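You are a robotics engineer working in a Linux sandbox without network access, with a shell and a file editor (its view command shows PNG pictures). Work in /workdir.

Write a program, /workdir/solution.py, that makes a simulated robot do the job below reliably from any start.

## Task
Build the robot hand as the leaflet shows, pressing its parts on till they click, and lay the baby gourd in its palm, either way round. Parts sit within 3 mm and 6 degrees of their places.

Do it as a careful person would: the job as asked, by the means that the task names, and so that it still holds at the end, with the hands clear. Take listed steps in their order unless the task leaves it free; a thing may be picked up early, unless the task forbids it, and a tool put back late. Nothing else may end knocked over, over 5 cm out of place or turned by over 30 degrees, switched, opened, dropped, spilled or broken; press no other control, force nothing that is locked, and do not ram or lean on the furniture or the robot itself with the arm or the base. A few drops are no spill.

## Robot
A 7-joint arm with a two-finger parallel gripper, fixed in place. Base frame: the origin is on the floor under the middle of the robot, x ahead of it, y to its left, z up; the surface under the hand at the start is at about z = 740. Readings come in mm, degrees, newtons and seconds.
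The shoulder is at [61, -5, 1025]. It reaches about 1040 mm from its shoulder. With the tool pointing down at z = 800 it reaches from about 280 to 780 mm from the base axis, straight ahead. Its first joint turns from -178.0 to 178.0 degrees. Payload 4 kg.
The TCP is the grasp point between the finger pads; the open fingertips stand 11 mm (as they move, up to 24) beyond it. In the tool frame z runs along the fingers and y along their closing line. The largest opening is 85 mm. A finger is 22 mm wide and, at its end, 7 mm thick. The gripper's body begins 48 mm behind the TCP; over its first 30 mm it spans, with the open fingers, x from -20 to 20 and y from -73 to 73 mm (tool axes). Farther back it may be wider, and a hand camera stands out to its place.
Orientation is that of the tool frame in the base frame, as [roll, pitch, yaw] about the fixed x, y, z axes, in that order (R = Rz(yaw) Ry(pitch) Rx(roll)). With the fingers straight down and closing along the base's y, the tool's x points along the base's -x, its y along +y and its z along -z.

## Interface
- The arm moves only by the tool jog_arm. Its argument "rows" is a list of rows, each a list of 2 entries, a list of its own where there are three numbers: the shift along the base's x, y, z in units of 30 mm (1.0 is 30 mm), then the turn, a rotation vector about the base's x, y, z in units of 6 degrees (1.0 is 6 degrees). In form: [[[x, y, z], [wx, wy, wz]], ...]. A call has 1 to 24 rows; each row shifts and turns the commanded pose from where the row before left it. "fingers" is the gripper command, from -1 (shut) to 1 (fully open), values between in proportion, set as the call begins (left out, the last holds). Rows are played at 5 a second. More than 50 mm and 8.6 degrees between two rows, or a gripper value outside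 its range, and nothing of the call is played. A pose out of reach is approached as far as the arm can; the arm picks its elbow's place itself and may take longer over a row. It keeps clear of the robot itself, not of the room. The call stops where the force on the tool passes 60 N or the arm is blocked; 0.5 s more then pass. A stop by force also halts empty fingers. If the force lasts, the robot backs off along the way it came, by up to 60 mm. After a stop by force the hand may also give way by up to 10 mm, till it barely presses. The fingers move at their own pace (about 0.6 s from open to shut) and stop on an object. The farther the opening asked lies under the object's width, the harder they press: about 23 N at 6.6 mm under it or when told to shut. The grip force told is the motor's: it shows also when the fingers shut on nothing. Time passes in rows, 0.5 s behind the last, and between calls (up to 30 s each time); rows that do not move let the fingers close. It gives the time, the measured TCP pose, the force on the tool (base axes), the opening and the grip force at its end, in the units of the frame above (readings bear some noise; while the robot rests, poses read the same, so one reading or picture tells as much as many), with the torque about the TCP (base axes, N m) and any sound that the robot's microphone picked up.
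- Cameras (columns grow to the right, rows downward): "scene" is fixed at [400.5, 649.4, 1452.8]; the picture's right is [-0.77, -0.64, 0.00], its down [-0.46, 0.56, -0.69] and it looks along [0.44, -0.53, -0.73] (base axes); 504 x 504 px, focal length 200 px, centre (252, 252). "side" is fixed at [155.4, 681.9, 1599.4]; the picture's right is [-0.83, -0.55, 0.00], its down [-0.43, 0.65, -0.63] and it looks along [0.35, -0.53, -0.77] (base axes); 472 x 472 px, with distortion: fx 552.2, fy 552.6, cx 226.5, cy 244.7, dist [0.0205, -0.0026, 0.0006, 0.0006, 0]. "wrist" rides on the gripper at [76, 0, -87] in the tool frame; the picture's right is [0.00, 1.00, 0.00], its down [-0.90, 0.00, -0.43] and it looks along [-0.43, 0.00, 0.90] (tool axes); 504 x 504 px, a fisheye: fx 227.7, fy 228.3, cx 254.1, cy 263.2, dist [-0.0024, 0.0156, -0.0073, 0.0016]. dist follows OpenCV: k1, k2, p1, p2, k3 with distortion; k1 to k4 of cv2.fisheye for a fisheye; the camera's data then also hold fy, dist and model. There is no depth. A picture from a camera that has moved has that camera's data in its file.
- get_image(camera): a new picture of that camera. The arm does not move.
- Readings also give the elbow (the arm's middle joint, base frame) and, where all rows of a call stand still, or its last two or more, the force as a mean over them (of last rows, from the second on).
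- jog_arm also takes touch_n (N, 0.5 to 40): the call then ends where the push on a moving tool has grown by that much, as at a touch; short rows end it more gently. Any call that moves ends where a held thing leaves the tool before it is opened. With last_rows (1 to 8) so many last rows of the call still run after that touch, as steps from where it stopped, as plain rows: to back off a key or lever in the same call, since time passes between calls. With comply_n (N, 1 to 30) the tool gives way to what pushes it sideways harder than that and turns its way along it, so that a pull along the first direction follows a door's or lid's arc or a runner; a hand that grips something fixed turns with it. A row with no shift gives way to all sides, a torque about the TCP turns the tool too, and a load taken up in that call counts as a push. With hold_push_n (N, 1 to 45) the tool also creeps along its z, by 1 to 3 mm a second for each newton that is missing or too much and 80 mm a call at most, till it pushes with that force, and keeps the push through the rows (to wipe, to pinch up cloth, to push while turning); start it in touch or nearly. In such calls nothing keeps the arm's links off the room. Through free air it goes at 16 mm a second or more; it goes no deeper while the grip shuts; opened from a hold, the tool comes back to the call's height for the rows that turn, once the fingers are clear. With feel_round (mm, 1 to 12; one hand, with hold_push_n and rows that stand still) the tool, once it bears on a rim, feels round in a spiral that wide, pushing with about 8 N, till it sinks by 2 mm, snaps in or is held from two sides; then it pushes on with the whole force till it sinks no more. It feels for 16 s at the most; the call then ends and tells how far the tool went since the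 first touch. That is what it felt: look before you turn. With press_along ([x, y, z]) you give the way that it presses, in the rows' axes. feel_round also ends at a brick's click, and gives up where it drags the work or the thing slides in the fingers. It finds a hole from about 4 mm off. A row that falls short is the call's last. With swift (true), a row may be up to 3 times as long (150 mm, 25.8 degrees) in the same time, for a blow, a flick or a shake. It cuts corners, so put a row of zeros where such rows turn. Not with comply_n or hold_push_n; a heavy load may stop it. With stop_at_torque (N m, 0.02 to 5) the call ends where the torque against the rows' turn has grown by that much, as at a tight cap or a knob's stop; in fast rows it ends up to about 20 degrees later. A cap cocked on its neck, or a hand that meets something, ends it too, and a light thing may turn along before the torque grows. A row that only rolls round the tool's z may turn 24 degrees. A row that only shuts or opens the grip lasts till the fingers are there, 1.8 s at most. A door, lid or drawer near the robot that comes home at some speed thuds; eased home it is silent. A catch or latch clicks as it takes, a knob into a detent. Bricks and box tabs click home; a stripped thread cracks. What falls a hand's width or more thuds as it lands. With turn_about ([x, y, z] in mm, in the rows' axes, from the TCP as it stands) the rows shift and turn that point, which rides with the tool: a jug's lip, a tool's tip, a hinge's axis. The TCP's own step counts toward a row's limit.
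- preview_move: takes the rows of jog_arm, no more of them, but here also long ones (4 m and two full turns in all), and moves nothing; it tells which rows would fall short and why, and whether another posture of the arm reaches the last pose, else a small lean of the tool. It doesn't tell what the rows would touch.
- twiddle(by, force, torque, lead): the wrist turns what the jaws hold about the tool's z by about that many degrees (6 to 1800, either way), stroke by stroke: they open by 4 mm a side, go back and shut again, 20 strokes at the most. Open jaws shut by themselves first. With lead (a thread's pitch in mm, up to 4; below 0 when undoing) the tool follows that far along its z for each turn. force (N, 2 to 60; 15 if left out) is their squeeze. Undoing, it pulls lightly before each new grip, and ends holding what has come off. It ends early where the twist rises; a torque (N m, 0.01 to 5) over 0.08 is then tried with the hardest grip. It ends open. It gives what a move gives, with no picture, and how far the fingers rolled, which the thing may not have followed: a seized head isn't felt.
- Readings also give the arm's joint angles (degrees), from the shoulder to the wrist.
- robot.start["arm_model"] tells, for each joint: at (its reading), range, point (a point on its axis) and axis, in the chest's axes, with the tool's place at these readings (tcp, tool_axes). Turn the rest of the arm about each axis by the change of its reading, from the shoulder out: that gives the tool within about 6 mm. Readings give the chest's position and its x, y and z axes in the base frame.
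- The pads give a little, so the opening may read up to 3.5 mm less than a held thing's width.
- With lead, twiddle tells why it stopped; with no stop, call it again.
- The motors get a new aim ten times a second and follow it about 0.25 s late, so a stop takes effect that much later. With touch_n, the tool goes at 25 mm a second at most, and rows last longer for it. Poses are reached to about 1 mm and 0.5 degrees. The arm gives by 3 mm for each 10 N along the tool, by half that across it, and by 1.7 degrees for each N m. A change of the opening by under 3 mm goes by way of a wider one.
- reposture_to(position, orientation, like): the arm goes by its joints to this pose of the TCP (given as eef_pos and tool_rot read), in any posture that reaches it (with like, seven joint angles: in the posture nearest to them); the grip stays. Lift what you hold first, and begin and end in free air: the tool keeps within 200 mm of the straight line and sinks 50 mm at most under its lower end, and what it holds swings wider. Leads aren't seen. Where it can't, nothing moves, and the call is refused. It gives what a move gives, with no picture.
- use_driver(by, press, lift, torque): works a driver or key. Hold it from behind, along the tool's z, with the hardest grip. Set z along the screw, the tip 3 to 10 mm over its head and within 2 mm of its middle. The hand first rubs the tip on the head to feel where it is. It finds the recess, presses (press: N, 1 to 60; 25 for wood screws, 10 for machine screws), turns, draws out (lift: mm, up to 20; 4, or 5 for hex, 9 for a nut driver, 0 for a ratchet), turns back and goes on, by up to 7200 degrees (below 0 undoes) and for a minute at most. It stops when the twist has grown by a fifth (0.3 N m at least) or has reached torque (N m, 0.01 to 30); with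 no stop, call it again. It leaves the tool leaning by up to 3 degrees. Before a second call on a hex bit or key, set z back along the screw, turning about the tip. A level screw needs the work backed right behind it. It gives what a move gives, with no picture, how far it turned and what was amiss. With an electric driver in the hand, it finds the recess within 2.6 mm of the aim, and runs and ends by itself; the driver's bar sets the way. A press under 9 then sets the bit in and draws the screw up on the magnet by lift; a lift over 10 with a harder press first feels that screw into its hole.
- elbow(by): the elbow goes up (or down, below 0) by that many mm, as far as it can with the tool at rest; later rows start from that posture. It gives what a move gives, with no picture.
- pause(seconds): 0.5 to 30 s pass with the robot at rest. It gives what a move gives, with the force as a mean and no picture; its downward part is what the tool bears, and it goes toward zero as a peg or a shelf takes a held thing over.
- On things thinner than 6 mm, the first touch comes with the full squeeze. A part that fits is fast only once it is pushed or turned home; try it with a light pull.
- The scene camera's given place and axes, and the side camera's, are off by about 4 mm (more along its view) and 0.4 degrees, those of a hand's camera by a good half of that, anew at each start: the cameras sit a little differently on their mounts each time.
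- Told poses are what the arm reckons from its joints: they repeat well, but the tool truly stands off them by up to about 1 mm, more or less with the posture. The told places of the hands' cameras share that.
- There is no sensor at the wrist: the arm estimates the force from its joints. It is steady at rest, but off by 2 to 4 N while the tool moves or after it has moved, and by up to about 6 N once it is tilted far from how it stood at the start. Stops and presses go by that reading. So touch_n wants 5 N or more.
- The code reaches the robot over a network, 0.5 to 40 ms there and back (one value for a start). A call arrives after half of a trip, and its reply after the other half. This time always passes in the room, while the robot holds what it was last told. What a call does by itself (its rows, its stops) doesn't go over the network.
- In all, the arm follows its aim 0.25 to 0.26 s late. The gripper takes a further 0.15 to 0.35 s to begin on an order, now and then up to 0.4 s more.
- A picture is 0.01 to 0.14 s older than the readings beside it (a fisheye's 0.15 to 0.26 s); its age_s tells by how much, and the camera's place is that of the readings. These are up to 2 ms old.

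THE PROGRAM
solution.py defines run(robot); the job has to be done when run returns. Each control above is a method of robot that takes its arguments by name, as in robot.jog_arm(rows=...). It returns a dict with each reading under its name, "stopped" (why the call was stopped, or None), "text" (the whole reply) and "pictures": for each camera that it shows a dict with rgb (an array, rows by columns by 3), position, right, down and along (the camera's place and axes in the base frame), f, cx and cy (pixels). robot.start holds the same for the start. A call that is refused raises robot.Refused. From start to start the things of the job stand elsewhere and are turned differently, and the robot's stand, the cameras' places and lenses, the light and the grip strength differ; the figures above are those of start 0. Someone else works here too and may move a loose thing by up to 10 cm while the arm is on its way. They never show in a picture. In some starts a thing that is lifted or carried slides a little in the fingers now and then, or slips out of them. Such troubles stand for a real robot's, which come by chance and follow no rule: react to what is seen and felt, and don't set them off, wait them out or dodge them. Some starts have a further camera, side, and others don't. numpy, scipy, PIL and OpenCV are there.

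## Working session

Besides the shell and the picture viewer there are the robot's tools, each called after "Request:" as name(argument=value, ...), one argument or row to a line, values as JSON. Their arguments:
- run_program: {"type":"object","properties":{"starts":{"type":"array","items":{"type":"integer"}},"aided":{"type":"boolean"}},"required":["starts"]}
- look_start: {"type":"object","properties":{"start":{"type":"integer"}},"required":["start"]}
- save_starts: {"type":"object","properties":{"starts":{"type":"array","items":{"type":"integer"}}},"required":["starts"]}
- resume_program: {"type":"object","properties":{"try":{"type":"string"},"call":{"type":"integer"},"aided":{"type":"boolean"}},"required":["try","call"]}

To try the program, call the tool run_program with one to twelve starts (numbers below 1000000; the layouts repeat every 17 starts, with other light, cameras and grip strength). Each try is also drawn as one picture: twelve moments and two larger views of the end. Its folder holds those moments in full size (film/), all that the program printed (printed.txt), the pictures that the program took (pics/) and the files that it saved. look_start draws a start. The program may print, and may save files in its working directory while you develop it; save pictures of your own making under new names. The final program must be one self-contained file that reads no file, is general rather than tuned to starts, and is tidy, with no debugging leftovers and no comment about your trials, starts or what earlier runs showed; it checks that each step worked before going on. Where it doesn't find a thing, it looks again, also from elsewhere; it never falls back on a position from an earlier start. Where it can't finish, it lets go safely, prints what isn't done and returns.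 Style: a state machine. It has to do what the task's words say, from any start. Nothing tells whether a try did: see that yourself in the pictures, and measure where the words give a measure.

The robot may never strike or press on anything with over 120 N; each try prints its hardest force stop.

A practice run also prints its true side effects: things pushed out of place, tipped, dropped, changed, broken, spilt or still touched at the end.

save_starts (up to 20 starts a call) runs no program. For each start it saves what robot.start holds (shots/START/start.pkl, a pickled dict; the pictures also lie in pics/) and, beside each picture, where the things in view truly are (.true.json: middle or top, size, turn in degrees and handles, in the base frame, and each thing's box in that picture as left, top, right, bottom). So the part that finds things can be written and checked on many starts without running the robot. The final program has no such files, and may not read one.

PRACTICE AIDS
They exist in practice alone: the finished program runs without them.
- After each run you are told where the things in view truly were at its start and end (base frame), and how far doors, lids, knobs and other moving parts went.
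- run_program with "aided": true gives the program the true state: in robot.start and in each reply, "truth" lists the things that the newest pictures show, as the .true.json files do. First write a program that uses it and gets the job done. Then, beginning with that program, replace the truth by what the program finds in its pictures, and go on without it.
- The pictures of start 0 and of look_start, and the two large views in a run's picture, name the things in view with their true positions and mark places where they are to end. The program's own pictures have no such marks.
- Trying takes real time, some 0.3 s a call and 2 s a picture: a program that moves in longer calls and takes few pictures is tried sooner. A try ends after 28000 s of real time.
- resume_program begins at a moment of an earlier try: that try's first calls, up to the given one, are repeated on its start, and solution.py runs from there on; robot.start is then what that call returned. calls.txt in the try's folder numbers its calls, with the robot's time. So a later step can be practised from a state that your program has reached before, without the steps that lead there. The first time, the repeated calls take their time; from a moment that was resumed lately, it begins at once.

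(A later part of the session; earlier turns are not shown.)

```bash
cd /workdir && cat src/40_view.py src/50_edges.py dev/lib.py dev/base.py dev/exphead.py
```

```text
# ---------------------------------------------------------------------------
# Pictures
# ---------------------------------------------------------------------------

def lookup(image, pixels):
    """Bilinear samples of an image at an array of (column, row) places."""
    grid = np.ascontiguousarray(pixels, np.float32).reshape(len(pixels), -1, 2)
    values = cv2.remap(image, grid, None, cv2.INTER_LINEAR)
    return values.reshape(pixels.shape[:-1] + image.shape[2:])


class View:
    """One picture with its camera. A wrist picture also knows the tool's pose and opening."""

    def __init__(self, picture, tool=None, opening=None, mount=CAMERA_MOUNT):
        self.rgb = np.asarray(picture["rgb"])
        self.focal = np.array([picture["f"], picture.get("fy", picture["f"])])
        self.middle = np.array([picture["cx"], picture["cy"]]) - 0.5
        self.fisheye = picture.get("model") == "fisheye"
        self.dist = np.array(picture.get("dist", np.zeros(4)), float)
        self.tool, self.opening = tool, opening
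        if tool is None:
            self.pose = frame(picture["down"], picture["along"], picture["position"])
        else:
            self.pose = tool @ mount
        self.tones = cv2.GaussianBlur(self.rgb.astype(np.float32), None, 0.7)
        self.usable = self._usable_pixels()

    @property
    def eye(self):
        return self.pose[:3, 3]

    def remount(self, mount):
        self.pose = self.tool @ mount

    def project(self, points):
        local = (points - self.eye) @ self.pose[:3, :3]
        across = np.hypot(local[..., 0], local[..., 1]) + 1e-9
        k = self.dist
        if self.fisheye:
            r = np.arctan2(across, local[..., 2])
            s = np.minimum(r * r, 2.0)
            r = r * (1 + s * (k[0] + s * (k[1] + s * (k[2] + s * k[3]))))
        else:
            r = across / np.maximum(local[..., 2], 1.0)
            s = np.minimum(r * r, 2.0)
            r = r * (1 + s * (k[0] + s * k[1]))
        return local[..., :2] * (r / across)[..., None] * self.focal + self.middle

    def shows(self, points):
        return lookup(self.usable, self.project(points)) > 254

    def _usable_pixels(self):
        mask = np.full(self.rgb.shape[:2], 255, np.uint8)
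        if self.fisheye:
            rows, columns = np.indices(mask.shape)
            mask[np.hypot(columns - self.middle[0], rows - self.middle[1]) > 1.09 * self.focal[0]] = 0
        if self.tool is not None:
            for solid in finger_solids(round(self.opening)) + [PALM_SOLID]:
                rim = np.vstack([np.linspace(a, b, 5) for a, b, _, _ in solid.edges()])
                pixels = self.project(apply(self.tool, rim)).round().astype(np.int32)
                cv2.fillConvexPoly(mask, cv2.convexHull(pixels), 0)
        return cv2.erode(mask, np.ones((9, 9), np.uint8), borderValue=0)


# ---------------------------------------------------------------------------
# Fitting a shape to the edges in pictures
# ---------------------------------------------------------------------------

class EdgeMatch:
    """For each visible edge point of a shape, the nearest clear edge in one view."""

    def __init__(self, view, shape, pose, reach, blockers=()):
        seen = shape.visible_edges(apply(inverse(pose), view.eye))
        points = apply(pose, shape.edge_points[seen])
        spans = shape.edge_spans[seen] @ pose[:3, :3].T
        pixels = view.project(points[:, None] + np.vstack([np.zeros(3), np.eye(3)]))
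        rates, pixels = pixels[:, 1:] - pixels[:, :1], pixels[:, 0]
        along = np.einsum("ni,nij->nj", spans, rates)
        across = unit(along[:, ::-1] * (1, -1))
        shown = lookup(view.usable, pixels) > 254
        for solid, solid_pose in blockers:
            back = inverse(solid_pose)
            shown &= ~solid.hides(apply(back, points), apply(back, view.eye))

        self.points = points
        self.lengths = np.linalg.norm(along, axis=1) * shown
        self.pulls = np.einsum("nij,nj->ni", rates, across)
        self.reach = max(1.0, reach * view.focal[0] / np.linalg.norm(points.mean(0) - view.eye))
        self.offsets, self.clarity = self._search(view, pixels, along, across)
        self.found = pixels + across * self.offsets[:, None]

    def _search(self, view, pixels, along, across):
        half = int(1.5 * self.reach) + 3
        line = pixels[:, None] + np.arange(-half, half + 1)[:, None] * across[:, None]
        tones = sum(lookup(view.tones, line + along[:, None] * s) for s in (-0.33, 0, 0.33)) / 3
        slope = np.linalg.norm(tones[:, 2:] - tones[:, :-2], axis=2)
        before, here, after = slope[:, :-2], slope[:, 1:-1], slope[:, 2:]
        bend = np.maximum(2 * here - before - after, 1e-3)
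        offsets = np.arange(2 - half, half - 1) + np.clip((after - before) / (2 * bend), -0.5, 0.5)
        contrast = here / (5.0 + 0.09 * tones[:, 2:-2].mean(2))
        clarity = np.where((here >= before) & (here >= after), contrast ** 2 / (1 + contrast ** 2), 0)
        merit = clarity * contrast ** 0.3 * np.exp(-0.5 * (offsets / self.reach) ** 2)
        best = np.arange(len(pixels)), merit.argmax(1)
        return offsets[best], clarity[best]

    def weights(self):
        return self.lengths * self.clarity ** 2 / (1 + (self.offsets / (0.5 * self.reach)) ** 2)

    def jacobian(self, pivot):
        """Change of the offsets for a shift and a turn of the shape about the pivot."""
        return np.hstack([self.pulls, np.radians(np.cross(self.points - pivot, self.pulls))])

    def support(self):
        """The length of edge, in pixels, that the picture bears out."""
        return (self.lengths * self.clarity * np.exp(-0.5 * (self.offsets / 0.8) ** 2)).sum()


def fit_edges(views, shape, pose, reaches=(3, 2, 1.2, 0.8, 0.6), freedom=np.eye(6), blockers=()):
    """Moves a shape onto the pictures' edges. The columns of freedom are the steps allowed."""
    for reach in reaches:
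        pivot = apply(pose, shape.centre)
        matches = [EdgeMatch(view, shape, pose, reach, blockers) for view in views]
        rows = np.vstack([m.jacobian(pivot) for m in matches]) @ freedom
        weighted = rows.T * np.hstack([m.weights() for m in matches])
        damping = freedom.T @ np.diag([1, 1, 1, 0.1, 0.1, 0.1]) @ freedom
        step = np.linalg.solve(weighted @ rows + damping, weighted @ np.hstack([m.offsets for m in matches]))
        pose = nudged(pose, freedom @ step, pivot)
    return pose


import glob,pickle,json,time,sys
for _f in sorted(glob.glob('/workdir/src/*.py')): exec(compile(open(_f).read(),_f,'exec'))
np.set_printoptions(precision=2,suppress=True,linewidth=170)
def posed(l):
    T=shift(l['eef_pos']); T[:3,:3]=Rotation.from_euler('xyz',l['tool_rot'],degrees=True).as_matrix(); return T
def grid(ims,w):
    ims=list(ims)
    while len(ims)%w: ims.append(np.zeros_like(ims[0]))
    return np.vstack([np.hstack(ims[i:i+w]) for i in range(0,len(ims),w)])
def overlay(view,centre,half,items=(),n=300,text=None,gamma=.6):
    c=view.project(np.array(centre,float)); r=half*view.focal[0]/np.linalg.norm(centre-view.eye); s=-n/2/r if view.fisheye else n/2/r
    M=np.array([[s,0,n/2-s*c[0]],[0,s,n/2-s*c[1]]])
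    im=cv2.warpAffine(view.rgb[...,::-1],M,(n,n),flags=cv2.INTER_CUBIC); im=(255*(im/255.)**gamma).astype(np.uint8)
    for k,(shape,pose) in enumerate(items):
        i=shape.visible_edges(apply(inverse(pose),view.eye))
        for sg in (-.25,.25):
          for p in view.project(apply(pose,shape.edge_points[i]+sg*shape.edge_spans[i])):
            x,y=np.round(M@[*p,1]).astype(int)
            if 0<=x<n and 0<=y<n: im[y,x]=[(0,255,0),(0,0,255),(255,0,0)][k%3]
    if text: cv2.putText(im,text,(3,13),0,.42,(255,0,0),1,cv2.LINE_AA)
    return im
import numpy as np, cv2, pickle, time
from scipy.spatial.transform import Rotation as Rot

class Cam:
    def __init__(s, p):
        s.pos=np.array(p['position'],float)
        R=np.array([p['right'],p['down'],p['along']],float)
        u,_,vt=np.linalg.svd(R); s.R=u@vt
        s.f=np.array([p['f'],p.get('fy',p['f'])]); s.c=np.array([p['cx'],p['cy']])
        s.model=p.get('model'); s.k=np.array(p.get('dist',[0]*5),float); s.rgb=p.get('rgb')
    def project(s,P):
        q=(np.asarray(P,float)-s.pos)@s.R.T
        if s.model=='fisheye':
            r=np.hypot(q[...,0],q[...,1])+1e-9; t=np.arctan2(r,q[...,2]); t2=t*t
            d=t*(1+t2*(s.k[0]+t2*(s.k[1]+t2*(s.k[2]+t2*s.k[3]))))
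            return q[...,:2]*(d/r)[...,None]*s.f+s.c
        x=q[...,:2]/q[...,2:]; r2=(x*x).sum(-1,keepdims=True)
        return x*(1+r2*(s.k[0]+r2*s.k[1]))*s.f+s.c
    def ray(s,uv):
        x=(np.asarray(uv,float)-s.c)/s.f
        if s.model=='fisheye':
            d=np.linalg.norm(x,axis=-1)+1e-9; t=d.copy()
            for _ in range(6):
                t2=t*t; t=d/(1+t2*(s.k[0]+t2*(s.k[1]+t2*(s.k[2]+t2*s.k[3]))))
            q=np.concatenate([x*(np.sin(t)/d)[...,None],np.cos(t)[...,None]],-1)
        else:
            q=np.concatenate([x,np.ones_like(x[...,:1])],-1); q/=np.linalg.norm(q,axis=-1,keepdims=True)
        return q@s.R
    def on_z(s,uv,z):
        r=s.ray(uv); return s.pos+r*((z-s.pos[2])/r[...,2])[...,None]

def Rz(a): return Rot.from_euler('z',a,degrees=True).as_matrix()
def Ry(a): return Rot.from_euler('y',a,degrees=True).as_matrix()
def Rx(a): return Rot.from_euler('x',a,degrees=True).as_matrix()
DOWN=np.diag([-1.,1,-1])
CAMP=np.array([76.,0,-87])

class Arm:
    def __init__(s,robot):
        s.r=robot; s.last=robot.start; s.sync()
    def sync(s):
        s.p=np.array(s.last['eef_pos']); s.R=Rot.from_euler('xyz',s.last['tool_rot'],degrees=True).as_matrix()
    def go(s,p,R=None,step=40,**kw):
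        R=s.R if R is None else R
        d=np.array(p,float)-s.p; w=Rot.from_matrix(R@s.R.T).as_rotvec(degrees=True)
        n=int(max(1,np.ceil(np.linalg.norm(d)/step),np.ceil(np.linalg.norm(w)/8)))
        row=[(d/n/30).tolist(),(w/n/6).tolist()]
        k=n
        while k>0:
            m=min(k,24); s.last=s.r.jog_arm(rows=[row]*m,**kw); k-=m
            if s.last['stopped']: print('stopped',s.last['stopped']); break
        s.sync()
        return s.last
def wrap(a): return (a+180)%360-180
def heading(R):
    # twist of the tool about the vertical: direction in which the camera stands off
    q=Rot.from_matrix(R@DOWN.T).as_quat(); return wrap(np.degrees(2*np.arctan2(q[2],q[3]))+180)
def azim(p): return np.degrees(np.arctan2(p[1],p[0]-60))
def travel(a,p,R,zs=930):
    p=np.array(p,float)
    j=a.last['joint angles']
    h0=heading(a.R); rel0=j[6]+wrap(h0-azim(a.p)-j[6])
    rel1=wrap(heading(R)-azim(p))
    dh=rel1-rel0+azim(p)-azim(a.p)
    far=np.linalg.norm((p-a.p)[:2])>5 or abs(dh)>5
    if far and a.p[2]<zs-5: a.go([a.p[0],a.p[1],zs])
    q=np.array([p[0],p[1],max(zs,p[2])]) if far else p
    S0=Rz(-h0)@a.R; S1=Rz(-heading(R))@R; w=Rot.from_matrix(S1@S0.T).as_rotvec()
    n=int(max(np.linalg.norm(q-a.p)/40,(abs(dh)+np.degrees(np.linalg.norm(w)))/8)+1)
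    rows=[]; Rp=a.R
    for i in range(1,n+1):
        Ri=Rz(h0+dh*i/n)@Rot.from_rotvec(w*i/n).as_matrix()@S0
        rows.append([((q-a.p)/n/30).tolist(),(Rot.from_matrix(Ri@Rp.T).as_rotvec(degrees=True)/6).tolist()]); Rp=Ri
    for k in range(0,n,24):
        a.last=a.r.jog_arm(rows=rows[k:k+24])
        if a.last['stopped']: print('stopped',a.last['stopped'])
    a.sync(); a.go(p,R)
    e=np.linalg.norm(a.p-p)
    if e>3: print('short',e,a.last['joint angles'])
def tool(h,tilt=0):
    return Rz(h+180)@Ry(-tilt)@DOWN
def run(robot):
    a=Arm(robot); out=[]
    def shot(name,cam='wrist'):
        l=robot.pause(seconds=0.5)
        r=robot.get_image(camera=cam); r['name']=name; r['last']=l; out.append(r)
    def rep(t):
        l=a.last; extra=[x for x in l['text'].split('\n') if x.split(':')[0] not in ('time','eef_pos','tool_rot','ft_force','wrist_torque','grip_width','grip_force','joint angles','elbow','chest position','chest axes',"joints allow a turn about the tool's z of")]
        print(t,l['time'],l['eef_pos'],l['tool_rot'],l['ft_force'],l['grip_width'],l["grip_force"],[e[:110] for e in extra])
    def jog(d,n=1,**kw):
        a.last=robot.jog_arm(rows=[[(np.array(d)/30/n).tolist(),[0,0,0]]]*n,**kw); a.sync()
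    def grip(w): jog([0,0,0],5,fingers=w/42.5-1)
    def settle(p,R):
        for _ in range(2):
            jog([0,0,0],2); a.go(p,R)
        jog([0,0,0],2)
    S=lambda x,y,z: np.array([513.6,60.5,740])+Rz(-91.3)@[x,y,z]
    def pick(p,h,w):
        p=np.array(p,float); R=tool(h); travel(a,p+[0,0,50],R); grip(w); settle(p+[0,0,40],R); a.go(p,R,step=10); rep('at'); grip(0); rep('gripped'); jog([0,0,50],3); shot('held')
    def place(p,h,w,n,fmax=35):
        R=tool(h); travel(a,p+[0,0,10],R); settle(p,R); rep('above'); shot('above')
        for i in range(n):
            jog([0,0,-1.5]); rep('  down')
            if abs(a.last['ft_force'][2])>fmax: break
        jog([0,0,0],3); rep('still'); shot('in'); grip(w); rep('open'); jog([0,0,40],3); shot('done')
```

```bash
cd /workdir && cat dev/dims.py dev/t3.py dev/t4.py; cat solution.py | tail -80
```

```text
exec(open('/workdir/dev/lib.py').read())
from scipy.spatial import cKDTree
o=pickle.load(open('/workdir/runs/004_start0/out.pkl','rb'))
def views0(n,mount=CAMERA_MOUNT):
    vs=[]
    for r in o:
        if r['name'] in n.split():
            p=r['pictures']['wrist']; C=frame(p['down'],p['along'],p['position']); C=nudged(C,np.array([.62,-.8,0,-.065,.089,.04]),C[:3,3])
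            vs.append(View(p,C@inverse(CAMERA_MOUNT),85,mount))
    return vs
def fitdims(vs,make,th,pose,free=(0,1,5),iters=(2,1.2,.8,.6),perview=.3):
    th=np.array(th,float); vs=[__import__('copy').copy(v) for v in vs]; base=[v.pose for v in vs]; d=np.zeros((len(vs),2))
    for reach in iters:
        sh=make(th); rows=[];res=[];W=[]
        shs=[make(th+np.eye(len(th))[k]*.05) for k in range(len(th))]
        for j,v in enumerate(vs):
            m=EdgeMatch(v,sh,pose,reach); J=m.jacobian(pose[:3,3])[:,free]
            eye=apply(inverse(pose),v.eye); i0=sh.visible_edges(eye); P=sh.edge_points[i0]; D=[]
            f=lambda s,i: np.c_[s.edge_points[i],5*abs(unit(s.edge_spans[i])),8*(s.edge_left[i]+s.edge_right[i])]
            for s2 in shs:
                k=cKDTree(f(s2,slice(None))).query(f(sh,i0))[1]; e=s2.edge_points[k]-P; t=unit(s2.edge_spans[k]); e-=t*(e*t).sum(1,keepdims=True)
                e[np.linalg.norm(e,axis=1)>.3]=0
                D.append(((e@pose[:3,:3].T)*m.pulls).sum(1)/.05)
            V=np.zeros((len(P),2*len(vs))); V[:,2*j:2*j+2]=-m.pulls[:,:2]
            rows.append(np.c_[J,np.array(D).T,V]); res.append(m.offsets); W.append(m.weights())
        J=np.vstack(rows); r=np.hstack(res); w=np.hstack(W); n=len(free)
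        reg=np.r_[np.ones(n)*.1,np.ones(len(th))*3,np.ones(d.size)*10/perview**2]
        x=np.linalg.solve(J.T*w@J+np.diag(reg),J.T*w@r-reg*np.r_[np.zeros(n+len(th)),d.ravel()])
        st=np.zeros(6); st[list(free)]=x[:n]; pose=nudged(pose,st,pose[:3,3]); th+=x[n:n+len(th)]; d+=x[n+len(th):].reshape(-1,2)
        for v,b,e in zip(vs,base,d): v.pose=shift(e,0)@b
    sh=make(th); ms=[EdgeMatch(v,sh,pose,.6) for v in vs]
    print('  th',th,'pose',pose[:3,3],round(bearing(pose[:3,0]),1),'tilt',round(tilt_of(pose),1),'supp',round(sum(m.support() for m in ms)/sum(m.lengths.sum() for m in ms),2),'d',abs(d).max().round(2))
    return th,pose,[overlay(v,apply(pose,sh.centre),sh.radius*1.1,[(sh,pose)],n=240 if sh.radius<100 else 720) for v in vs]
def peg(hx,hy,z,y,c=1.2,h=6,x=0): return Solid(box(hx,hy,z,z+h-c,x,y)+rectangle(hx-c,hy-c,z+h,x,y),'steel')
def hubs(hx,y,z,r,col='x'): return [([(s*hx,y+r*a,z+r*b) for a,b in ring(12)],(s,0,0),col) for s in (-1,1)]
exec(open('/workdir/dev/dims.py').read())
M=shift(0,0,-3.2)@np.load('dev/mount0.npy')
def link(t):
    hx,y0,lean,h,k,px,py,ph,hy,hz,hr=t
    return Shape([Solid(box(hx,y0,0,k)),Solid(rectangle(hx,y0,k)+rectangle(hx,y0,h,y=lean)),Solid(box(px,py,h,h+ph,y=lean))],hubs(hx+.5,hy,hz,hr))
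def tip(t):
    hx,hy,lean,H,p,a1,a2,a3,b1,b2,b3,l1,l2,l3=t
    R=ring(16); S=lambda p: np.sign(R)*(abs(R)/abs(R).max())**(p/10)
    secs=[(0,hx,hy,0,p),(8,hx,hy,0,p),(19,a1,b1,l1,p+1),(26,a2,b2,l2,p+2),(30,a3,b3,l3,p+3),(H,a3*.45,b3*.45,lean,p+3)]
    return Shape([Solid([(x*a,y*b+l,z) for z,a,b,l,q in secs for x,y in S(q)],round_=True)])
def board(t): return Shape([Solid(box(t[0],t[1],0,t[2])),Solid(box(t[3],t[4],t[2],t[5]))],[(rectangle(t[6],t[6],t[2]+.6,i*t[7],j*t[8]),UP,'x') for i in(-1,1) for j in (-1,1)])
def cover(t): return Shape([Solid(box(t[0],t[1],t[2]-.01,t[2])),Solid(box(t[3],t[4],t[2],t[5]))])
def pad(t): return Shape([Solid(prism(t[0],[(0,0),(s*t[1],0),(s*t[1],t[2]),(0,t[3])])) for s in (-1,1)])
X=[-79,-75,-66,-50,-25,0,25,48,60,68,72]
def gourd(t): return Shape([Solid([(X[k],t[11+k]+t[k]*a,t[22+k]+t[k]*b) for k in (i,i+1) for a,b in ring(16)],round_=True) for i in range(10)],spacing=5)
ims=[]
for n,mk,xyz,yaw,th in [('fm',link,(491,505,740),-151,[12,12,0,24,8,6,4,7,0,15,7]),('fl',link,(350,388,740),68,[12,12,4,25,8,6,4,7,2,16,7]),('fu',link,(365,277,740),-76,[12,12,-5,23,8,6,4,7,-3,15,7]),
   ('tm',link,(464,-284,749),-138,[15,12,0,24,8,8.5,4,7,0,15,7]),('tl',link,(761,-332,740),-27.4,[15,12,-4,25,8,8.5,4,7,-2,16,7]),('tu',link,(671.8,-409,740),132.4,[15,12,5,23,8,8.5,4,7,3,15,7]),
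   ('ft',tip,(641,271,740),94,[12,12,-5,32,3,11.5,9.5,6,11.5,9.5,6,-3.5,-5,-5]),('tt',tip,(689,-171,740),None,[15,12,5,32,3,14.5,12,8,11.5,9.5,6,3.5,5,5]),
   ('board',board,(554,-135,749),-32,[35.5,17.5,2,9,9,17,4,26,8]),('cover',cover,(354,-60,740),107,[42,23,8,23,6,17.5]),('pad',pad,(423,-465,740),159,[38,22,22,15]),
   ('gourd',gourd,(448,-166,773),-90,[8,16,22,24.5,24,22,20.5,20,18,12,6]+[0]*22)]:
    vs=views0(n,M); sh=mk(th); best=[]
    for a in ([yaw] if yaw else range(0,360,20)):
        T=fit_edges(vs,sh,shift(xyz)@yawed(a),(4,4,3,3,2,2,1),np.eye(6)[:,[0,1,5]]); best.append((sum(EdgeMatch(v,sh,T,.6).support() for v in vs),a,T))
    best.sort(key=lambda b:-b[0]); print(n,[(int(b[0]),b[1]) for b in best[:5]])
    im=fitdims(vs,mk,th,best[0][2],(0,1,5),(2,1.5,1,.8,.6,.6))[2][1:7]
    if mk is not link: ims+=im
cv2.imwrite('v/a.png',grid(ims,6))
exec(open('/workdir/dev/dims.py').read())
M=shift(0,0,-3.2)@np.load('dev/mount0.npy')
def stand(t):
    bx,by,bh,px,py,ph,kx,ky,kz,tx,ty,cy,cx,cw,fx,fy0,fy1,fz,r1,y1,r2,az,ya,yb,yc,xa,xb=t
    out=[(-px,ya),(-xa,yc),(xb,yc),(px,yb),(px,py-5),(px-5,py),(5-px,py),(-px,py-5)]
    cyl=lambda r,a,b: Solid([(r*c,y,az+r*s) for c,s in ring(16) for y in (a,b)],round_=True)
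    return Shape([Solid(box(bx,by,0,bh)),Solid([(x,y,z) for x,y in out for z in (bh,ph)])]+[Solid(box(6,4,ph,kz,x,ky)) for x in (-kx,0,kx)]+[Solid(box(8.5,4,ph,kz,tx,ty)),
       Solid(prism(fx,[(fy0,bh),(fy1,bh),(fy1,fz),(fy0,fz)])),cyl(r1,yc,y1),cyl(r2,y1,fy1)],[(rectangle(cx,cw,ph,0,cy),UP,'x')],spacing=5)
vs=views0('stand standnear',M)
th=[80,90,16,65,86,52,46,72,59,-22,-28,22,36.2,18.2,26,-86,-78,64,15,-66,20,40,-18,2,-40,52,38]
th,T,ims=fitdims(vs,stand,th,shift(514,59.7,740)@yawed(-91.3),(0,1,5),(3,2,1.5,1,.6))
P=np.array([[548.79,112.82,789.9],[506.93,113.9,789.33],[546.49,5.2,790.03],[485.16,32.2,789.05],[439.46,126.25,753.88],[436.88,-3.97,754.26]])+[0,0,3.2]
print(apply(inverse(T),P))
A=np.array([756.3,236.5,740]); e=np.array([56.8,-416.2,0]); e/=np.linalg.norm(e); up=np.array([0.493,0.0673,0.867])
w=View(pickle.load(open('runs/003_start0/out.pkl','rb'))[30])
u,v=np.meshgrid(335+np.arange(-54,54,0.15),48+np.arange(54,-54,-0.15))
lf=lookup(w.rgb[...,::-1].copy(),w.project(A+u[...,None]*e+v[...,None]*up))[:720,:720]
vs=views0('standfar',M); X,Y=np.meshgrid(np.arange(1150,70,-1.5),np.arange(540,-540,-1.5),indexing='ij'); G=np.stack([X,Y,X*0+749],-1)
st=np.array([np.where(v.shows(G)[...,None],lookup(v.rgb[...,::-1].copy(),v.project(G)),np.nan) for v in vs]); om=np.nan_to_num(np.nanmedian(st,0)).astype(np.uint8)
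cv2.imwrite('v/a.png',grid([ims[0],ims[2],(255*(lf/255)**.6).astype(np.uint8),om],2))
    def sync(s):
        s.p=np.array(s.last['eef_pos']); s.R=Rot.from_euler('xyz',s.last['tool_rot'],degrees=True).as_matrix()
    def go(s,p,R=None,step=40,**kw):
        R=s.R if R is None else R
        d=np.array(p,float)-s.p; w=Rot.from_matrix(R@s.R.T).as_rotvec(degrees=True)
        n=int(max(1,np.ceil(np.linalg.norm(d)/step),np.ceil(np.linalg.norm(w)/8)))
        row=[(d/n/30).tolist(),(w/n/6).tolist()]
        k=n
        while k>0:
            m=min(k,24); s.last=s.r.jog_arm(rows=[row]*m,**kw); k-=m
            if s.last['stopped']: print('stopped',s.last['stopped']); break
        s.sync()
        return s.last
def wrap(a): return (a+180)%360-180
def heading(R):
    # twist of the tool about the vertical: direction in which the camera stands off
    q=Rot.from_matrix(R@DOWN.T).as_quat(); return wrap(np.degrees(2*np.arctan2(q[2],q[3]))+180)
def azim(p): return np.degrees(np.arctan2(p[1],p[0]-60))
def travel(a,p,R,zs=930):
    p=np.array(p,float)
    j=a.last['joint angles']
    h0=heading(a.R); rel0=j[6]+wrap(h0-azim(a.p)-j[6])
    rel1=wrap(heading(R)-azim(p))
    dh=rel1-rel0+azim(p)-azim(a.p)
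    far=np.linalg.norm((p-a.p)[:2])>5 or abs(dh)>5
    if far and a.p[2]<zs-5: a.go([a.p[0],a.p[1],zs])
    q=np.array([p[0],p[1],max(zs,p[2])]) if far else p
    S0=Rz(-h0)@a.R; S1=Rz(-heading(R))@R; w=Rot.from_matrix(S1@S0.T).as_rotvec()
    n=int(max(np.linalg.norm(q-a.p)/40,(abs(dh)+np.degrees(np.linalg.norm(w)))/8)+1)
    rows=[]; Rp=a.R
    for i in range(1,n+1):
        Ri=Rz(h0+dh*i/n)@Rot.from_rotvec(w*i/n).as_matrix()@S0
        rows.append([((q-a.p)/n/30).tolist(),(Rot.from_matrix(Ri@Rp.T).as_rotvec(degrees=True)/6).tolist()]); Rp=Ri
    for k in range(0,n,24):
        a.last=a.r.jog_arm(rows=rows[k:k+24])
        if a.last['stopped']: print('stopped',a.last['stopped'])
    a.sync(); a.go(p,R)
    e=np.linalg.norm(a.p-p)
    if e>3: print('short',e,a.last['joint angles'])
def tool(h,tilt=0):
    return Rz(h+180)@Ry(-tilt)@DOWN
def run(robot):
    a=Arm(robot); out=[]
    def shot(name,cam='wrist'):
        l=robot.pause(seconds=0.5)
        r=robot.get_image(camera=cam); r['name']=name; r['last']=l; out.append(r)
    def rep(t):
        l=a.last; extra=[x for x in l['text'].split('\n') if x.split(':')[0] not in ('time','eef_pos','tool_rot','ft_force','wrist_torque','grip_width','grip_force','joint angles','elbow','chest position','chest axes',"joints allow a turn about the tool's z of")]
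        print(t,l['time'],l['eef_pos'],l['tool_rot'],l['ft_force'],l['grip_width'],l["grip_force"],[e[:110] for e in extra])
    def jog(d,n=1,**kw):
        a.last=robot.jog_arm(rows=[[(np.array(d)/30/n).tolist(),[0,0,0]]]*n,**kw); a.sync()
    def grip(w): jog([0,0,0],5,fingers=w/42.5-1)
    def settle(p,R):
        for _ in range(2):
            jog([0,0,0],2); a.go(p,R)
        jog([0,0,0],2)
    S=lambda x,y,z: np.array([513.6,60.5,740])+Rz(-91.3)@[x,y,z]
    def pick(p,h,w):
        p=np.array(p,float); R=tool(h); travel(a,p+[0,0,50],R); grip(w); settle(p+[0,0,40],R); a.go(p,R,step=10); rep('at'); grip(0); rep('gripped'); jog([0,0,50],3); shot('held')
    def place(p,h,w,n,fmax=35):
        R=tool(h); travel(a,p+[0,0,10],R); settle(p,R); rep('above'); shot('above')
        for i in range(n):
            jog([0,0,-1.5]); rep('  down')
            if abs(a.last['ft_force'][2])>fmax: break
        jog([0,0,0],3); rep('still'); shot('in'); grip(w); rep('open'); jog([0,0,40],3); shot('done')
    grip(60); jog([0,0,60],3)
    R=tool(-1.3); travel(a,S(0,22,110),R,zs=850); grip(0)
    jog([0,0,-25],5,touch_n=6); rep('touch')
    for i in range(3): jog([0,0,-7]); rep('press')
    jog([0,0,80],4); rep('up')
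    pick([491,505,740+8+24],-151+90,50)
    for mode in ('plain','feel'):
      for dx,dy,da in [(1.5,0,0),(-1.5,0,0),(0,1.5,0),(0,-1.5,0),(3,0,0),(0,3,0),(0,-3,0),(0,0,5),(0,0,10)]:
        R=tool(-1.3+da); p=S(dx+1.2,71.8+dy,52+32+10); travel(a,p+[0,0,5],R,zs=850); settle(p,R); print(mode,dx,dy,da); rep('  above')
        if mode=='plain':
            jog([0,0,-16],8); rep('  pressed')
        else:
            jog([0,0,0],3,hold_push_n=14,feel_round=4); rep('  felt')
        jog([0,0,30],8); rep('  up')
        if a.last['grip_width']<20: return
```

View /workdir/start0/pics/000_wrist.png

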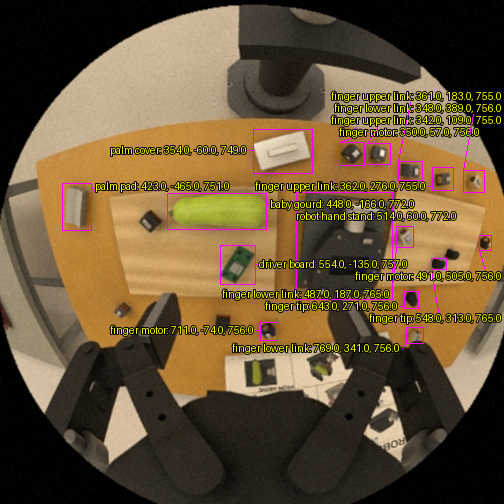

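View /workdir/start0/pics/000_scene.png

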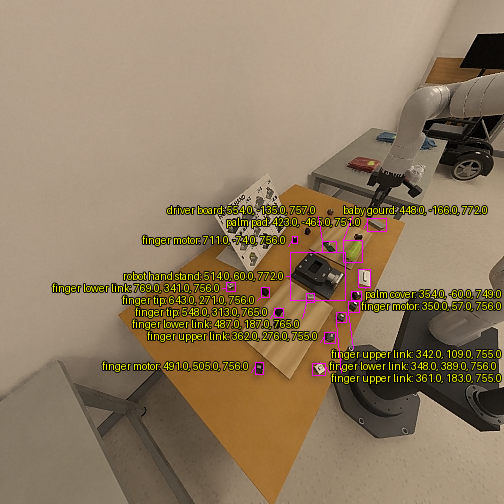

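```bash
cd /workdir && ls v shots/1 shots/1/pics && cat runs/008_start0/printed.txt | head -20 | cut -c1-260; python3 -c "
import pickle
s=pickle.load(open('shots/1/start.pkl','rb'))
for k,v in s.items():
    if k not in('pictures',): print(k,str(v)[:1500])
for k,v in s['pictures'].items(): print(k,{a:(b if a!='rgb' else b.shape) for a,b in v.items()})
"
```

```text
shots/1:
pics
start.pkl

shots/1/pics:
000_scene.json
000_scene.png
000_scene.true.json
000_side.json
000_side.png
000_side.true.json
000_wrist.json
000_wrist.png
000_wrist.true.json

v:
a.png
b.png
c.png
l1.png
l2.png
l3.png
scene0.png
scene1.png
side0.png
side1.png
wrist0.png
wrist1.png
touch 146.4 [535.8, 59.9, 837.9] [-179.7, 0.1, -1.6] [0.4, 0.8, 2.5] 0.0 18.1 ['stopped in row 5: the force on the tool changed by as much as was asked; the commanded pose now lies on the ro']
press 147.1 [535.7, 59.9, 837.8] [-179.7, -0.1, -1.6] [-2.8, 0.3, 14.1] 0.0 13.2 []
press 147.9 [535.7, 59.9, 837.8] [-179.7, -0.1, -1.6] [-6.7, -0.3, 27.6] 0.0 13.4 []
press 148.6 [535.7, 59.9, 837.7] [-179.7, -0.2, -1.6] [-10.8, -0.6, 40.7] 0.0 12.8 []
up 149.9 [535.6, 59.8, 897.4] [-179.7, -0.1, -1.6] [-0.3, 0.4, -0.2] 0.0 18.7 []
at 162.4 [490.1, 504.8, 772.1] [-179.9, 0.0, -61.1] [1.1, 2.0, 0.7] 49.6 0.0 []
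gripped 164.5 [490.8, 505.2, 772.0] [179.8, 0.0, -61.1] [0.1, 2.2, 0.6] 24.0 22.5 ['mean force: [0.45, 2.07, 0.54]']
plain 1.5 0 0
  above 175.6 [585.2, 56.3, 834.2] [-179.9, -0.2, -1.4] [-0.2, 1.2, 0.7] 24.0 22.4 ['mean force: [-0.25, 1.34, 0.68]']
  pressed 177.7 [584.9, 56.6, 830.1] [-179.8, -0.2, -1.4] [-6.0, 0.4, 21.0] 24.0 22.9 []
  up 179.8 [585.7, 56.2, 848.5] [-179.9, -0.2, -1.4] [0.0, 0.2, 0.3] 24.0 23.1 []
plain -1.5 0 0
  above 185.5 [586.1, 59.6, 833.6] [-179.6, 0.2, -1.4] [-0.7, 0.6, 0.2] 24.0 22.7 ['mean force: [-0.78, 0.63, 0.25]']
  pressed 187.6 [587.2, 59.8, 830.4] [-179.6, 0.0, -1.4] [-5.3, 0.6, 22.6] 24.0 23.2 []
  up 189.8 [586.3, 59.6, 848.4] [-179.6, 0.2, -1.4] [0.3, 1.6, 0.2] 24.0 22.4 []
plain 0 1.5 0
  above 195.5 [586.8, 57.3, 834.3] [179.9, -0.1, -1.0] [-0.2, 0.7, 0.7] 24.0 22.8 ['mean force: [-0.24, 0.73, 0.78]']
  pressed 197.6 [587.4, 57.8, 830.3] [-180.0, -0.2, -1.0] [-5.3, 0.7, 21.5] 24.0 23.1 []
  up 199.7 [586.6, 57.2, 849.4] [179.9, -0.1, -1.0] [0.4, 1.0, -0.7] 24.0 22.8 []
plain 0 -1.5 0
stopped None
text time: 0.0
eef_pos: [465.5, -279.9, 1038.7]
tool_rot: [180.0, 0.0, -180.0]
ft_force: [0.0, 0.0, 0.0]
wrist_torque: [0.0, 0.0, 0.0]
grip_width: 85.1
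grip_force: 0.0
joint angles: [-16.8, 27.1, 29.7, 75.2, -13.2, 81.1, -134.2]
elbow: [244.0, -61.8, 1398.0]
chest position: [0.1, 0.0, 1024.8]
chest axes: [[1.0, -0.0004, 0.0], [0.0004, 1.0, 0.0], [0.0, 0.0, 1.0]]
time 0.0
eef_pos [465.5, -279.9, 1038.7]
tool_rot [180.0, 0.0, -180.0]
ft_force [0.0, 0.0, 0.0]
wrist_torque [0.0, 0.0, 0.0]
grip_width 85.1
grip_force 0.0
joint angles [-16.8, 27.1, 29.7, 75.2, -13.2, 81.1, -134.2]
elbow [244.0, -61.8, 1398.0]
chest position [0.1, 0.0, 1024.8]
chest axes [[1.0, -0.0004, 0.0], [0.0004, 1.0, 0.0], [0.0, 0.0, 1.0]]
arm_model {'at': [-16.79, 27.08, 29.68, 75.16, -13.23, 81.14, -134.2], 'range': [[-175.0, 175.0], [-126.0, 126.0], [-175.0, 175.0], [2.0, 145.0], [-175.0, 175.0], [-117.0, 117.0], [-175.0, 175.0]], 'point': [[60.0, 0.0, -128.4], [58.4, -5.1, 0.0], [148.3, -38.9, 187.3], [244.3, -62.1, 373.2], [392.2, -205.1, 339.6], [465.4, -280.0, 323.3], [465.6, -279.8, 155.8]], 'axis': [[0.0, 0.0, 1.0], [0.2889, 0.9574, 0.0], [-0.4358, 0.1315, -0.8904], [0.673, 0.7044, -0.2254], [-0.6893, 0.7079, 0.1542], [0.7165, 0.6976, 0.0007], [-0.0004, -0.0006, 1.0]], 'slides': [False, False, False, False, False, False, False], 'tcp': [465.6, -279.7, 13.8], 'tool_axes': [[-1.0, -0.0005, -0.0004], [-0.0005, 1.0, 0.0006], [0.0004, 0.0006, -1.0]]}
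scene {'position': array([ 400.4,  499.3, 1452.7]), 'right': array([-0.8751, -0.4839,  0.    ]), 'down': array([-0.3761,  0.6801, -0.6293]), 'along': array([ 0.3045, -0.5507, -0.7772]), 'f': 239.8, 'cx': 252.0, 'cy': 252.0, 'age_s': 0.122, 'rgb': (504, 504, 3)}
wrist {'position': array([ 390.2, -278.8, 1125.1]), 'right': array([ 3.e-04,  1.e+00, -4.e-04]), 'down': array([ 9.022e-01, -1.000e-04,  4.312e-01]), 'along': array([ 4.312e-01, -5.000e-04, -9.022e-01]), 'f': 227.7, 'cx': 254.1, 'cy': 263.2, 'fy': 228.3, 'dist': array([-0.0024,  0.0156, -0.0073,  0.0016]), 'model': 'fisheye', 'age_s': 0.245, 'rgb': (504, 504, 3)}
side {'position': array([ 163.4,  485.4, 1686.9]), 'right': array([-0.8218, -0.5698,  0.    ]), 'down': array([-0.491 ,  0.708 , -0.5076]), 'along': array([ 0.2893, -0.4171, -0.8616]), 'f': 414.9, 'cx': 226.5, 'cy': 244.7, 'fy': 415.2, 'dist': array([ 0.0205, -0.0026,  0.0006,  0.0006,  0.    ]), 'model': 'radial', 'age_s': 0.1, 'rgb': (472, 472, 3)}
```

```bash
cd /workdir && grep -h -o "stopped in row[^']*" runs/*/calls.txt runs/*/printed.txt | sort | uniq -c | head; head -5 runs/008_start0/calls.txt | cut -c1-300; sed -n '/feel 1.5 0 0/,$p' runs/008_start0/printed.txt | grep -A0 -E "felt|feel" | cut -c1-400; python3 - <<'E'
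import json,glob
for s in range(17):
    t=json.load(open(f'/workdir/shots/{s}/pics/000_scene.true.json'))
    L=t['things'] if isinstance(t,dict) else t
    if s==0: print(L[0], list(t) if isinstance(t,dict) else '')
    for x in L:
        if 'stand' in x['name']: print(s,{k:v for k,v in x.items() if k not in('name','box')})
E
```

```text
      2 stopped in row 10: the force on the tool changed by as much as was asked; the commanded pose now lies on the row
      9 stopped in row 3: it sank and bears again, or is held from two sides; the commanded pose is now the measured o
      1 stopped in row 5: the force on the tool changed by as much as was asked; the commanded pose now lies on the ro
      1 stopped in row 5: the force on the tool changed by as much as was asked; the commanded pose now lies on the row
1 5.3 s jog_arm
2 7.1 s jog_arm
3 8.2 s jog_arm
4 10.3 s jog_arm
5 11.3 s jog_arm
feel 1.5 0 0
--
  felt 269.4 [583.7, 58.1, 822.6] [-179.7, -0.1, -1.4] [-0.7, 0.8, 1.6] 24.0 23.0 ['mean force: [-2.6, 1.11, 6.94]', 'the tool went since the first touch: [-1.6, 1.3, -6.6]', 'heard: snap', 'stopped in row 3: it sank and bears again, or is held from two sides; the commanded pose is now the measured o']
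--
feel -1.5 0 0
--
  felt 280.9 [584.1, 58.2, 822.5] [-179.9, 0.4, -1.3] [0.4, 0.4, 2.8] 24.0 22.8 ['mean force: [-1.72, -0.07, 8.18]', 'the tool went since the first touch: [-1.9, -0.8, -7.2]', 'heard: snap', 'stopped in row 3: it sank and bears again, or is held from two sides; the commanded pose is now the measured o']
--
feel 0 1.5 0
--
  felt 294.0 [583.7, 58.4, 822.5] [179.8, 0.0, -0.9] [0.3, 0.2, 2.7] 24.0 22.6 ['mean force: [-0.6, 0.52, 8.47]', 'the tool went since the first touch: [-3.2, -0.1, -7.6]', 'heard: snap', 'stopped in row 3: it sank and bears again, or is held from two sides; the commanded pose is now the measured o']
--
feel 0 -1.5 0
--
  felt 304.1 [583.8, 58.2, 822.4] [180.0, 0.1, -1.4] [-0.5, 0.6, 2.0] 24.0 22.8 ['mean force: [-1.39, 0.83, 6.3]', 'the tool went since the first touch: [0.0, 0.3, -0.8]', 'heard: snap', 'stopped in row 3: it sank and bears again, or is held from two sides; the commanded pose is now the measured o']
--
feel 3 0 0
--
  felt 318.0 [583.7, 58.3, 822.5] [179.8, 0.0, -1.4] [-0.8, 0.2, 1.6] 24.0 23.7 ['mean force: [-0.41, 0.31, 7.92]', 'the tool went since the first touch: [-2.6, 3.6, -7.5]', 'heard: snap', 'stopped in row 3: it sank and bears again, or is held from two sides; the commanded pose is now the measured o']
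--
feel 0 3 0
--
  felt 331.0 [583.6, 58.3, 822.4] [-179.8, 0.0, -1.0] [1.0, 1.7, 2.6] 24.0 22.7 ['mean force: [-0.74, 1.37, 7.92]', 'the tool went since the first touch: [-3.7, 0.9, -7.6]', 'heard: snap', 'stopped in row 3: it sank and bears again, or is held from two sides; the commanded pose is now the measured o']
--
feel 0 -3 0
--
  felt 341.4 [584.0, 58.4, 822.6] [-179.9, 0.0, -1.0] [0.0, 0.5, 2.1] 24.0 22.7 ['mean force: [-0.51, 0.87, 6.18]', 'the tool went since the first touch: [0.3, 0.3, -0.8]', 'heard: snap', 'stopped in row 3: it sank and bears again, or is held from two sides; the commanded pose is now the measured o']
--
feel 0 0 5
--
  felt 355.8 [582.8, 58.9, 828.6] [179.4, -1.2, 1.6] [0.3, 0.4, 2.5] 24.0 23.2 ['mean force: [-1.61, 0.38, 8.47]', 'the tool went since the first touch: [-2.0, 1.2, -0.5]', 'stopped in row 3: it sank and bears again, or is held from two sides; the commanded pose is now the measured o']
--
feel 0 0 10
--
  felt 369.8 [582.4, 59.6, 829.1] [179.0, -1.2, 7.2] [0.6, 0.0, 0.3] 24.0 22.4 ['mean force: [-1.86, 0.35, 7.14]', 'the tool went since the first touch: [-2.0, 2.0, -0.1]', 'stopped in row 3: it sank and bears again, or is held from two sides; the commanded pose is now the measured o']
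{'name': 'robot hand stand', 'centre': [514.0, 60.0, 772.0], 'size': [160.0, 180.0, 64.0], 'yaw': -91.0, 'tilt': 0, 'foot_top_z': [740.0, 804.0], 'box': [290, 252, 345, 300]} ['time_s', 'things']
0 {'centre': [514.0, 60.0, 772.0], 'size': [160.0, 180.0, 64.0], 'yaw': -91.0, 'tilt': 0, 'foot_top_z': [740.0, 804.0]}
1 {'centre': [594.0, -18.0, 772.0], 'size': [160.0, 180.0, 64.0], 'yaw': -89.0, 'tilt': 0, 'foot_top_z': [740.0, 804.0]}
2 {'centre': [518.0, 50.0, 772.0], 'size': [160.0, 180.0, 64.0], 'yaw': -90.0, 'tilt': 0, 'foot_top_z': [740.0, 804.0]}
3 {'centre': [469.0, 7.0, 772.0], 'size': [160.0, 180.0, 64.0], 'yaw': -89.0, 'tilt': 0, 'foot_top_z': [740.0, 804.0]}
4 {'centre': [524.0, -99.0, 772.0], 'size': [160.0, 180.0, 64.0], 'yaw': -101.0, 'tilt': 0, 'foot_top_z': [740.0, 804.0]}
5 {'centre': [481.0, 256.0, 772.0], 'size': [160.0, 180.0, 64.0], 'yaw': -46.0, 'tilt': 0, 'foot_top_z': [740.0, 804.0]}
6 {'centre': [468.0, 100.0, 772.0], 'size': [160.0, 180.0, 64.0], 'yaw': -90.0, 'tilt': 0, 'foot_top_z': [740.0, 804.0]}
7 {'centre': [556.0, 4.0, 772.0], 'size': [160.0, 180.0, 64.0], 'yaw': -92.0, 'tilt': 0, 'foot_top_z': [740.0, 804.0]}
8 {'centre': [513.0, -97.0, 772.0], 'size': [160.0, 180.0, 64.0], 'yaw': -97.0, 'tilt': 0, 'foot_top_z': [740.0, 804.0]}
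9 {'centre': [664.0, -47.0, 772.0], 'size': [160.0, 180.0, 64.0], 'yaw': 1.0, 'tilt': 0, 'foot_top_z': [740.0, 804.0]}
10 {'centre': [562.0, -54.0, 772.0], 'size': [160.0, 180.0, 64.0], 'yaw': -88.0, 'tilt': 0, 'foot_top_z': [740.0, 804.0]}
11 {'centre': [519.0, -66.0, 772.0], 'size': [160.0, 180.0, 64.0], 'yaw': -89.0, 'tilt': 0, 'foot_top_z': [740.0, 804.0]}
12 {'centre': [307.0, 380.0, 772.0], 'size': [160.0, 180.0, 64.0], 'yaw': -51.0, 'tilt': 0, 'foot_top_z': [740.0, 804.0]}
13 {'centre': [322.0, -378.0, 772.0], 'size': [160.0, 180.0, 64.0], 'yaw': -130.0, 'tilt': 0, 'foot_top_z': [740.0, 804.0]}
14 {'centre': [509.0, -94.0, 772.0], 'size': [160.0, 180.0, 64.0], 'yaw': -86.0, 'tilt': 0, 'foot_top_z': [740.0, 804.0]}
15 {'centre': [568.0, -100.0, 772.0], 'size': [160.0, 180.0, 64.0], 'yaw': -90.0, 'tilt': 0, 'foot_top_z': [740.0, 804.0]}
16 {'centre': [515.0, 239.0, 772.0], 'size': [160.0, 180.0, 64.0], 'yaw': -93.0, 'tilt': 0, 'foot_top_z': [740.0, 804.0]}
```

Request:
save_starts(
  starts=[17,35,1007,53],
)

```text
shots/17: start.pkl, pics/000_scene.true.json, pics/000_wrist.true.json, pics/000_side.true.json
shots/35: start.pkl, pics/000_scene.true.json, pics/000_wrist.true.json, pics/000_side.true.json
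shots/1007: start.pkl, pics/000_scene.true.json, pics/000_wrist.true.json, pics/000_side.true.json
shots/53: start.pkl, pics/000_scene.true.json, pics/000_wrist.true.json, pics/000_side.true.json
```

```bash
cd /workdir && python3 - <<'E'
import json,glob,pickle
for s in (0,17,1,35,4,1007,2,53):
    t=json.load(open(f'/workdir/shots/{s}/pics/000_scene.true.json'))['things']
    st=pickle.load(open(f'shots/{s}/start.pkl','rb'))
    print(s,st['eef_pos'],st['joint angles'],st['chest position'],[(x['name'][:12],x['centre'],x['yaw'],x['tilt']) for x in t[:3]], st['pictures']['wrist']['f'],st['pictures']['wrist']['dist'])
E
```

```text
0 [447.8, -104.7, 1031.8] [15.0, 15.5, 39.6, 94.1, -10.2, 74.0, -153.7] [0.2, -0.1, 1024.6] [('robot hand s', [514.0, 60.0, 772.0], -91.0, 0), ('palm pad', [423.0, -465.0, 751.0], 159.0, 0), ('baby gourd', [448.0, -166.0, 772.0], -90.0, 3)] 227.7 [-0.0024  0.0156 -0.0073  0.0016]
17 [449.7, -94.8, 1096.7] [-0.4, 12.1, 17.3, 83.8, -3.6, 84.7, -162.4] [-0.2, 0.0, 1024.6] [('robot hand s', [514.0, 60.0, 772.0], -91.0, 0), ('palm pad', [423.0, -465.0, 751.0], 159.0, 0), ('baby gourd', [448.0, -166.0, 772.0], -90.0, 3)] 227.7 [-0.0024  0.0156 -0.0073  0.0016]
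1 [465.5, -279.9, 1038.7] [-16.8, 27.1, 29.7, 75.2, -13.2, 81.1, -134.2] [0.1, 0.0, 1024.8] [('robot hand s', [594.0, -18.0, 772.0], -89.0, 0), ('palm pad', [835.0, -360.0, 751.0], -19.0, 0), ('baby gourd', [548.0, -216.0, 772.0], -90.0, 3)] 227.7 [-0.0024  0.0156 -0.0073  0.0016]
35 [392.8, 175.3, 1036.6] [-2.2, 13.5, -37.1, 95.9, 8.4, 73.4, 143.5] [-0.3, -0.2, 1024.7] [('robot hand s', [594.0, -18.0, 772.0], -89.0, 0), ('palm pad', [835.0, -360.0, 751.0], -19.0, 0), ('baby gourd', [548.0, -216.0, 772.0], -90.0, 3)] 227.7 [-0.0024  0.0156 -0.0073  0.0016]
4 [458.5, -35.4, 1074.3] [122.4, -43.6, 79.2, 88.8, 43.3, 98.3, 140.5] [0.0, -0.1, 1024.8] [('robot hand s', [524.0, -99.0, 772.0], -101.0, 0), ('palm pad', [701.0, -574.0, 751.0], -37.0, 0), ('baby gourd', [448.0, -316.0, 772.0], -90.0, 3)] 227.7 [-0.0024  0.0156 -0.0073  0.0016]
1007 [503.4, 147.7, 1042.2] [-9.8, 29.1, -46.8, 78.1, 21.0, 81.7, 143.6] [-0.1, -0.1, 1024.8] [('robot hand s', [524.0, -99.0, 772.0], -101.0, 0), ('palm pad', [701.0, -574.0, 751.0], -37.0, 0), ('baby gourd', [448.0, -316.0, 772.0], -90.0, 3)] 227.7 [-0.0024  0.0156 -0.0073  0.0016]
2 [489.9, -55.5, 1035.9] [14.8, 19.0, 31.2, 87.6, -10.0, 76.3, -162.7] [0.1, 0.1, 1024.9] [('robot hand s', [518.0, 50.0, 772.0], -90.0, 0), ('palm pad', [424.0, -326.0, 759.0], -148.0, 11), ('baby gourd', [383.0, -155.0, 763.0], -102.0, 2)] 227.7 [-0.0024  0.0156 -0.0073  0.0016]
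53 [460.1, -14.6, 1056.4] [124.8, -43.8, 80.8, 91.5, 43.4, 95.1, 137.4] [0.0, -0.1, 1025.0] [('robot hand s', [518.0, 50.0, 772.0], -90.0, 0), ('palm pad', [424.0, -326.0, 759.0], -148.0, 11), ('baby gourd', [383.0, -155.0, 763.0], -102.0, 2)] 227.7 [-0.0024  0.0156 -0.0073  0.0016]
```

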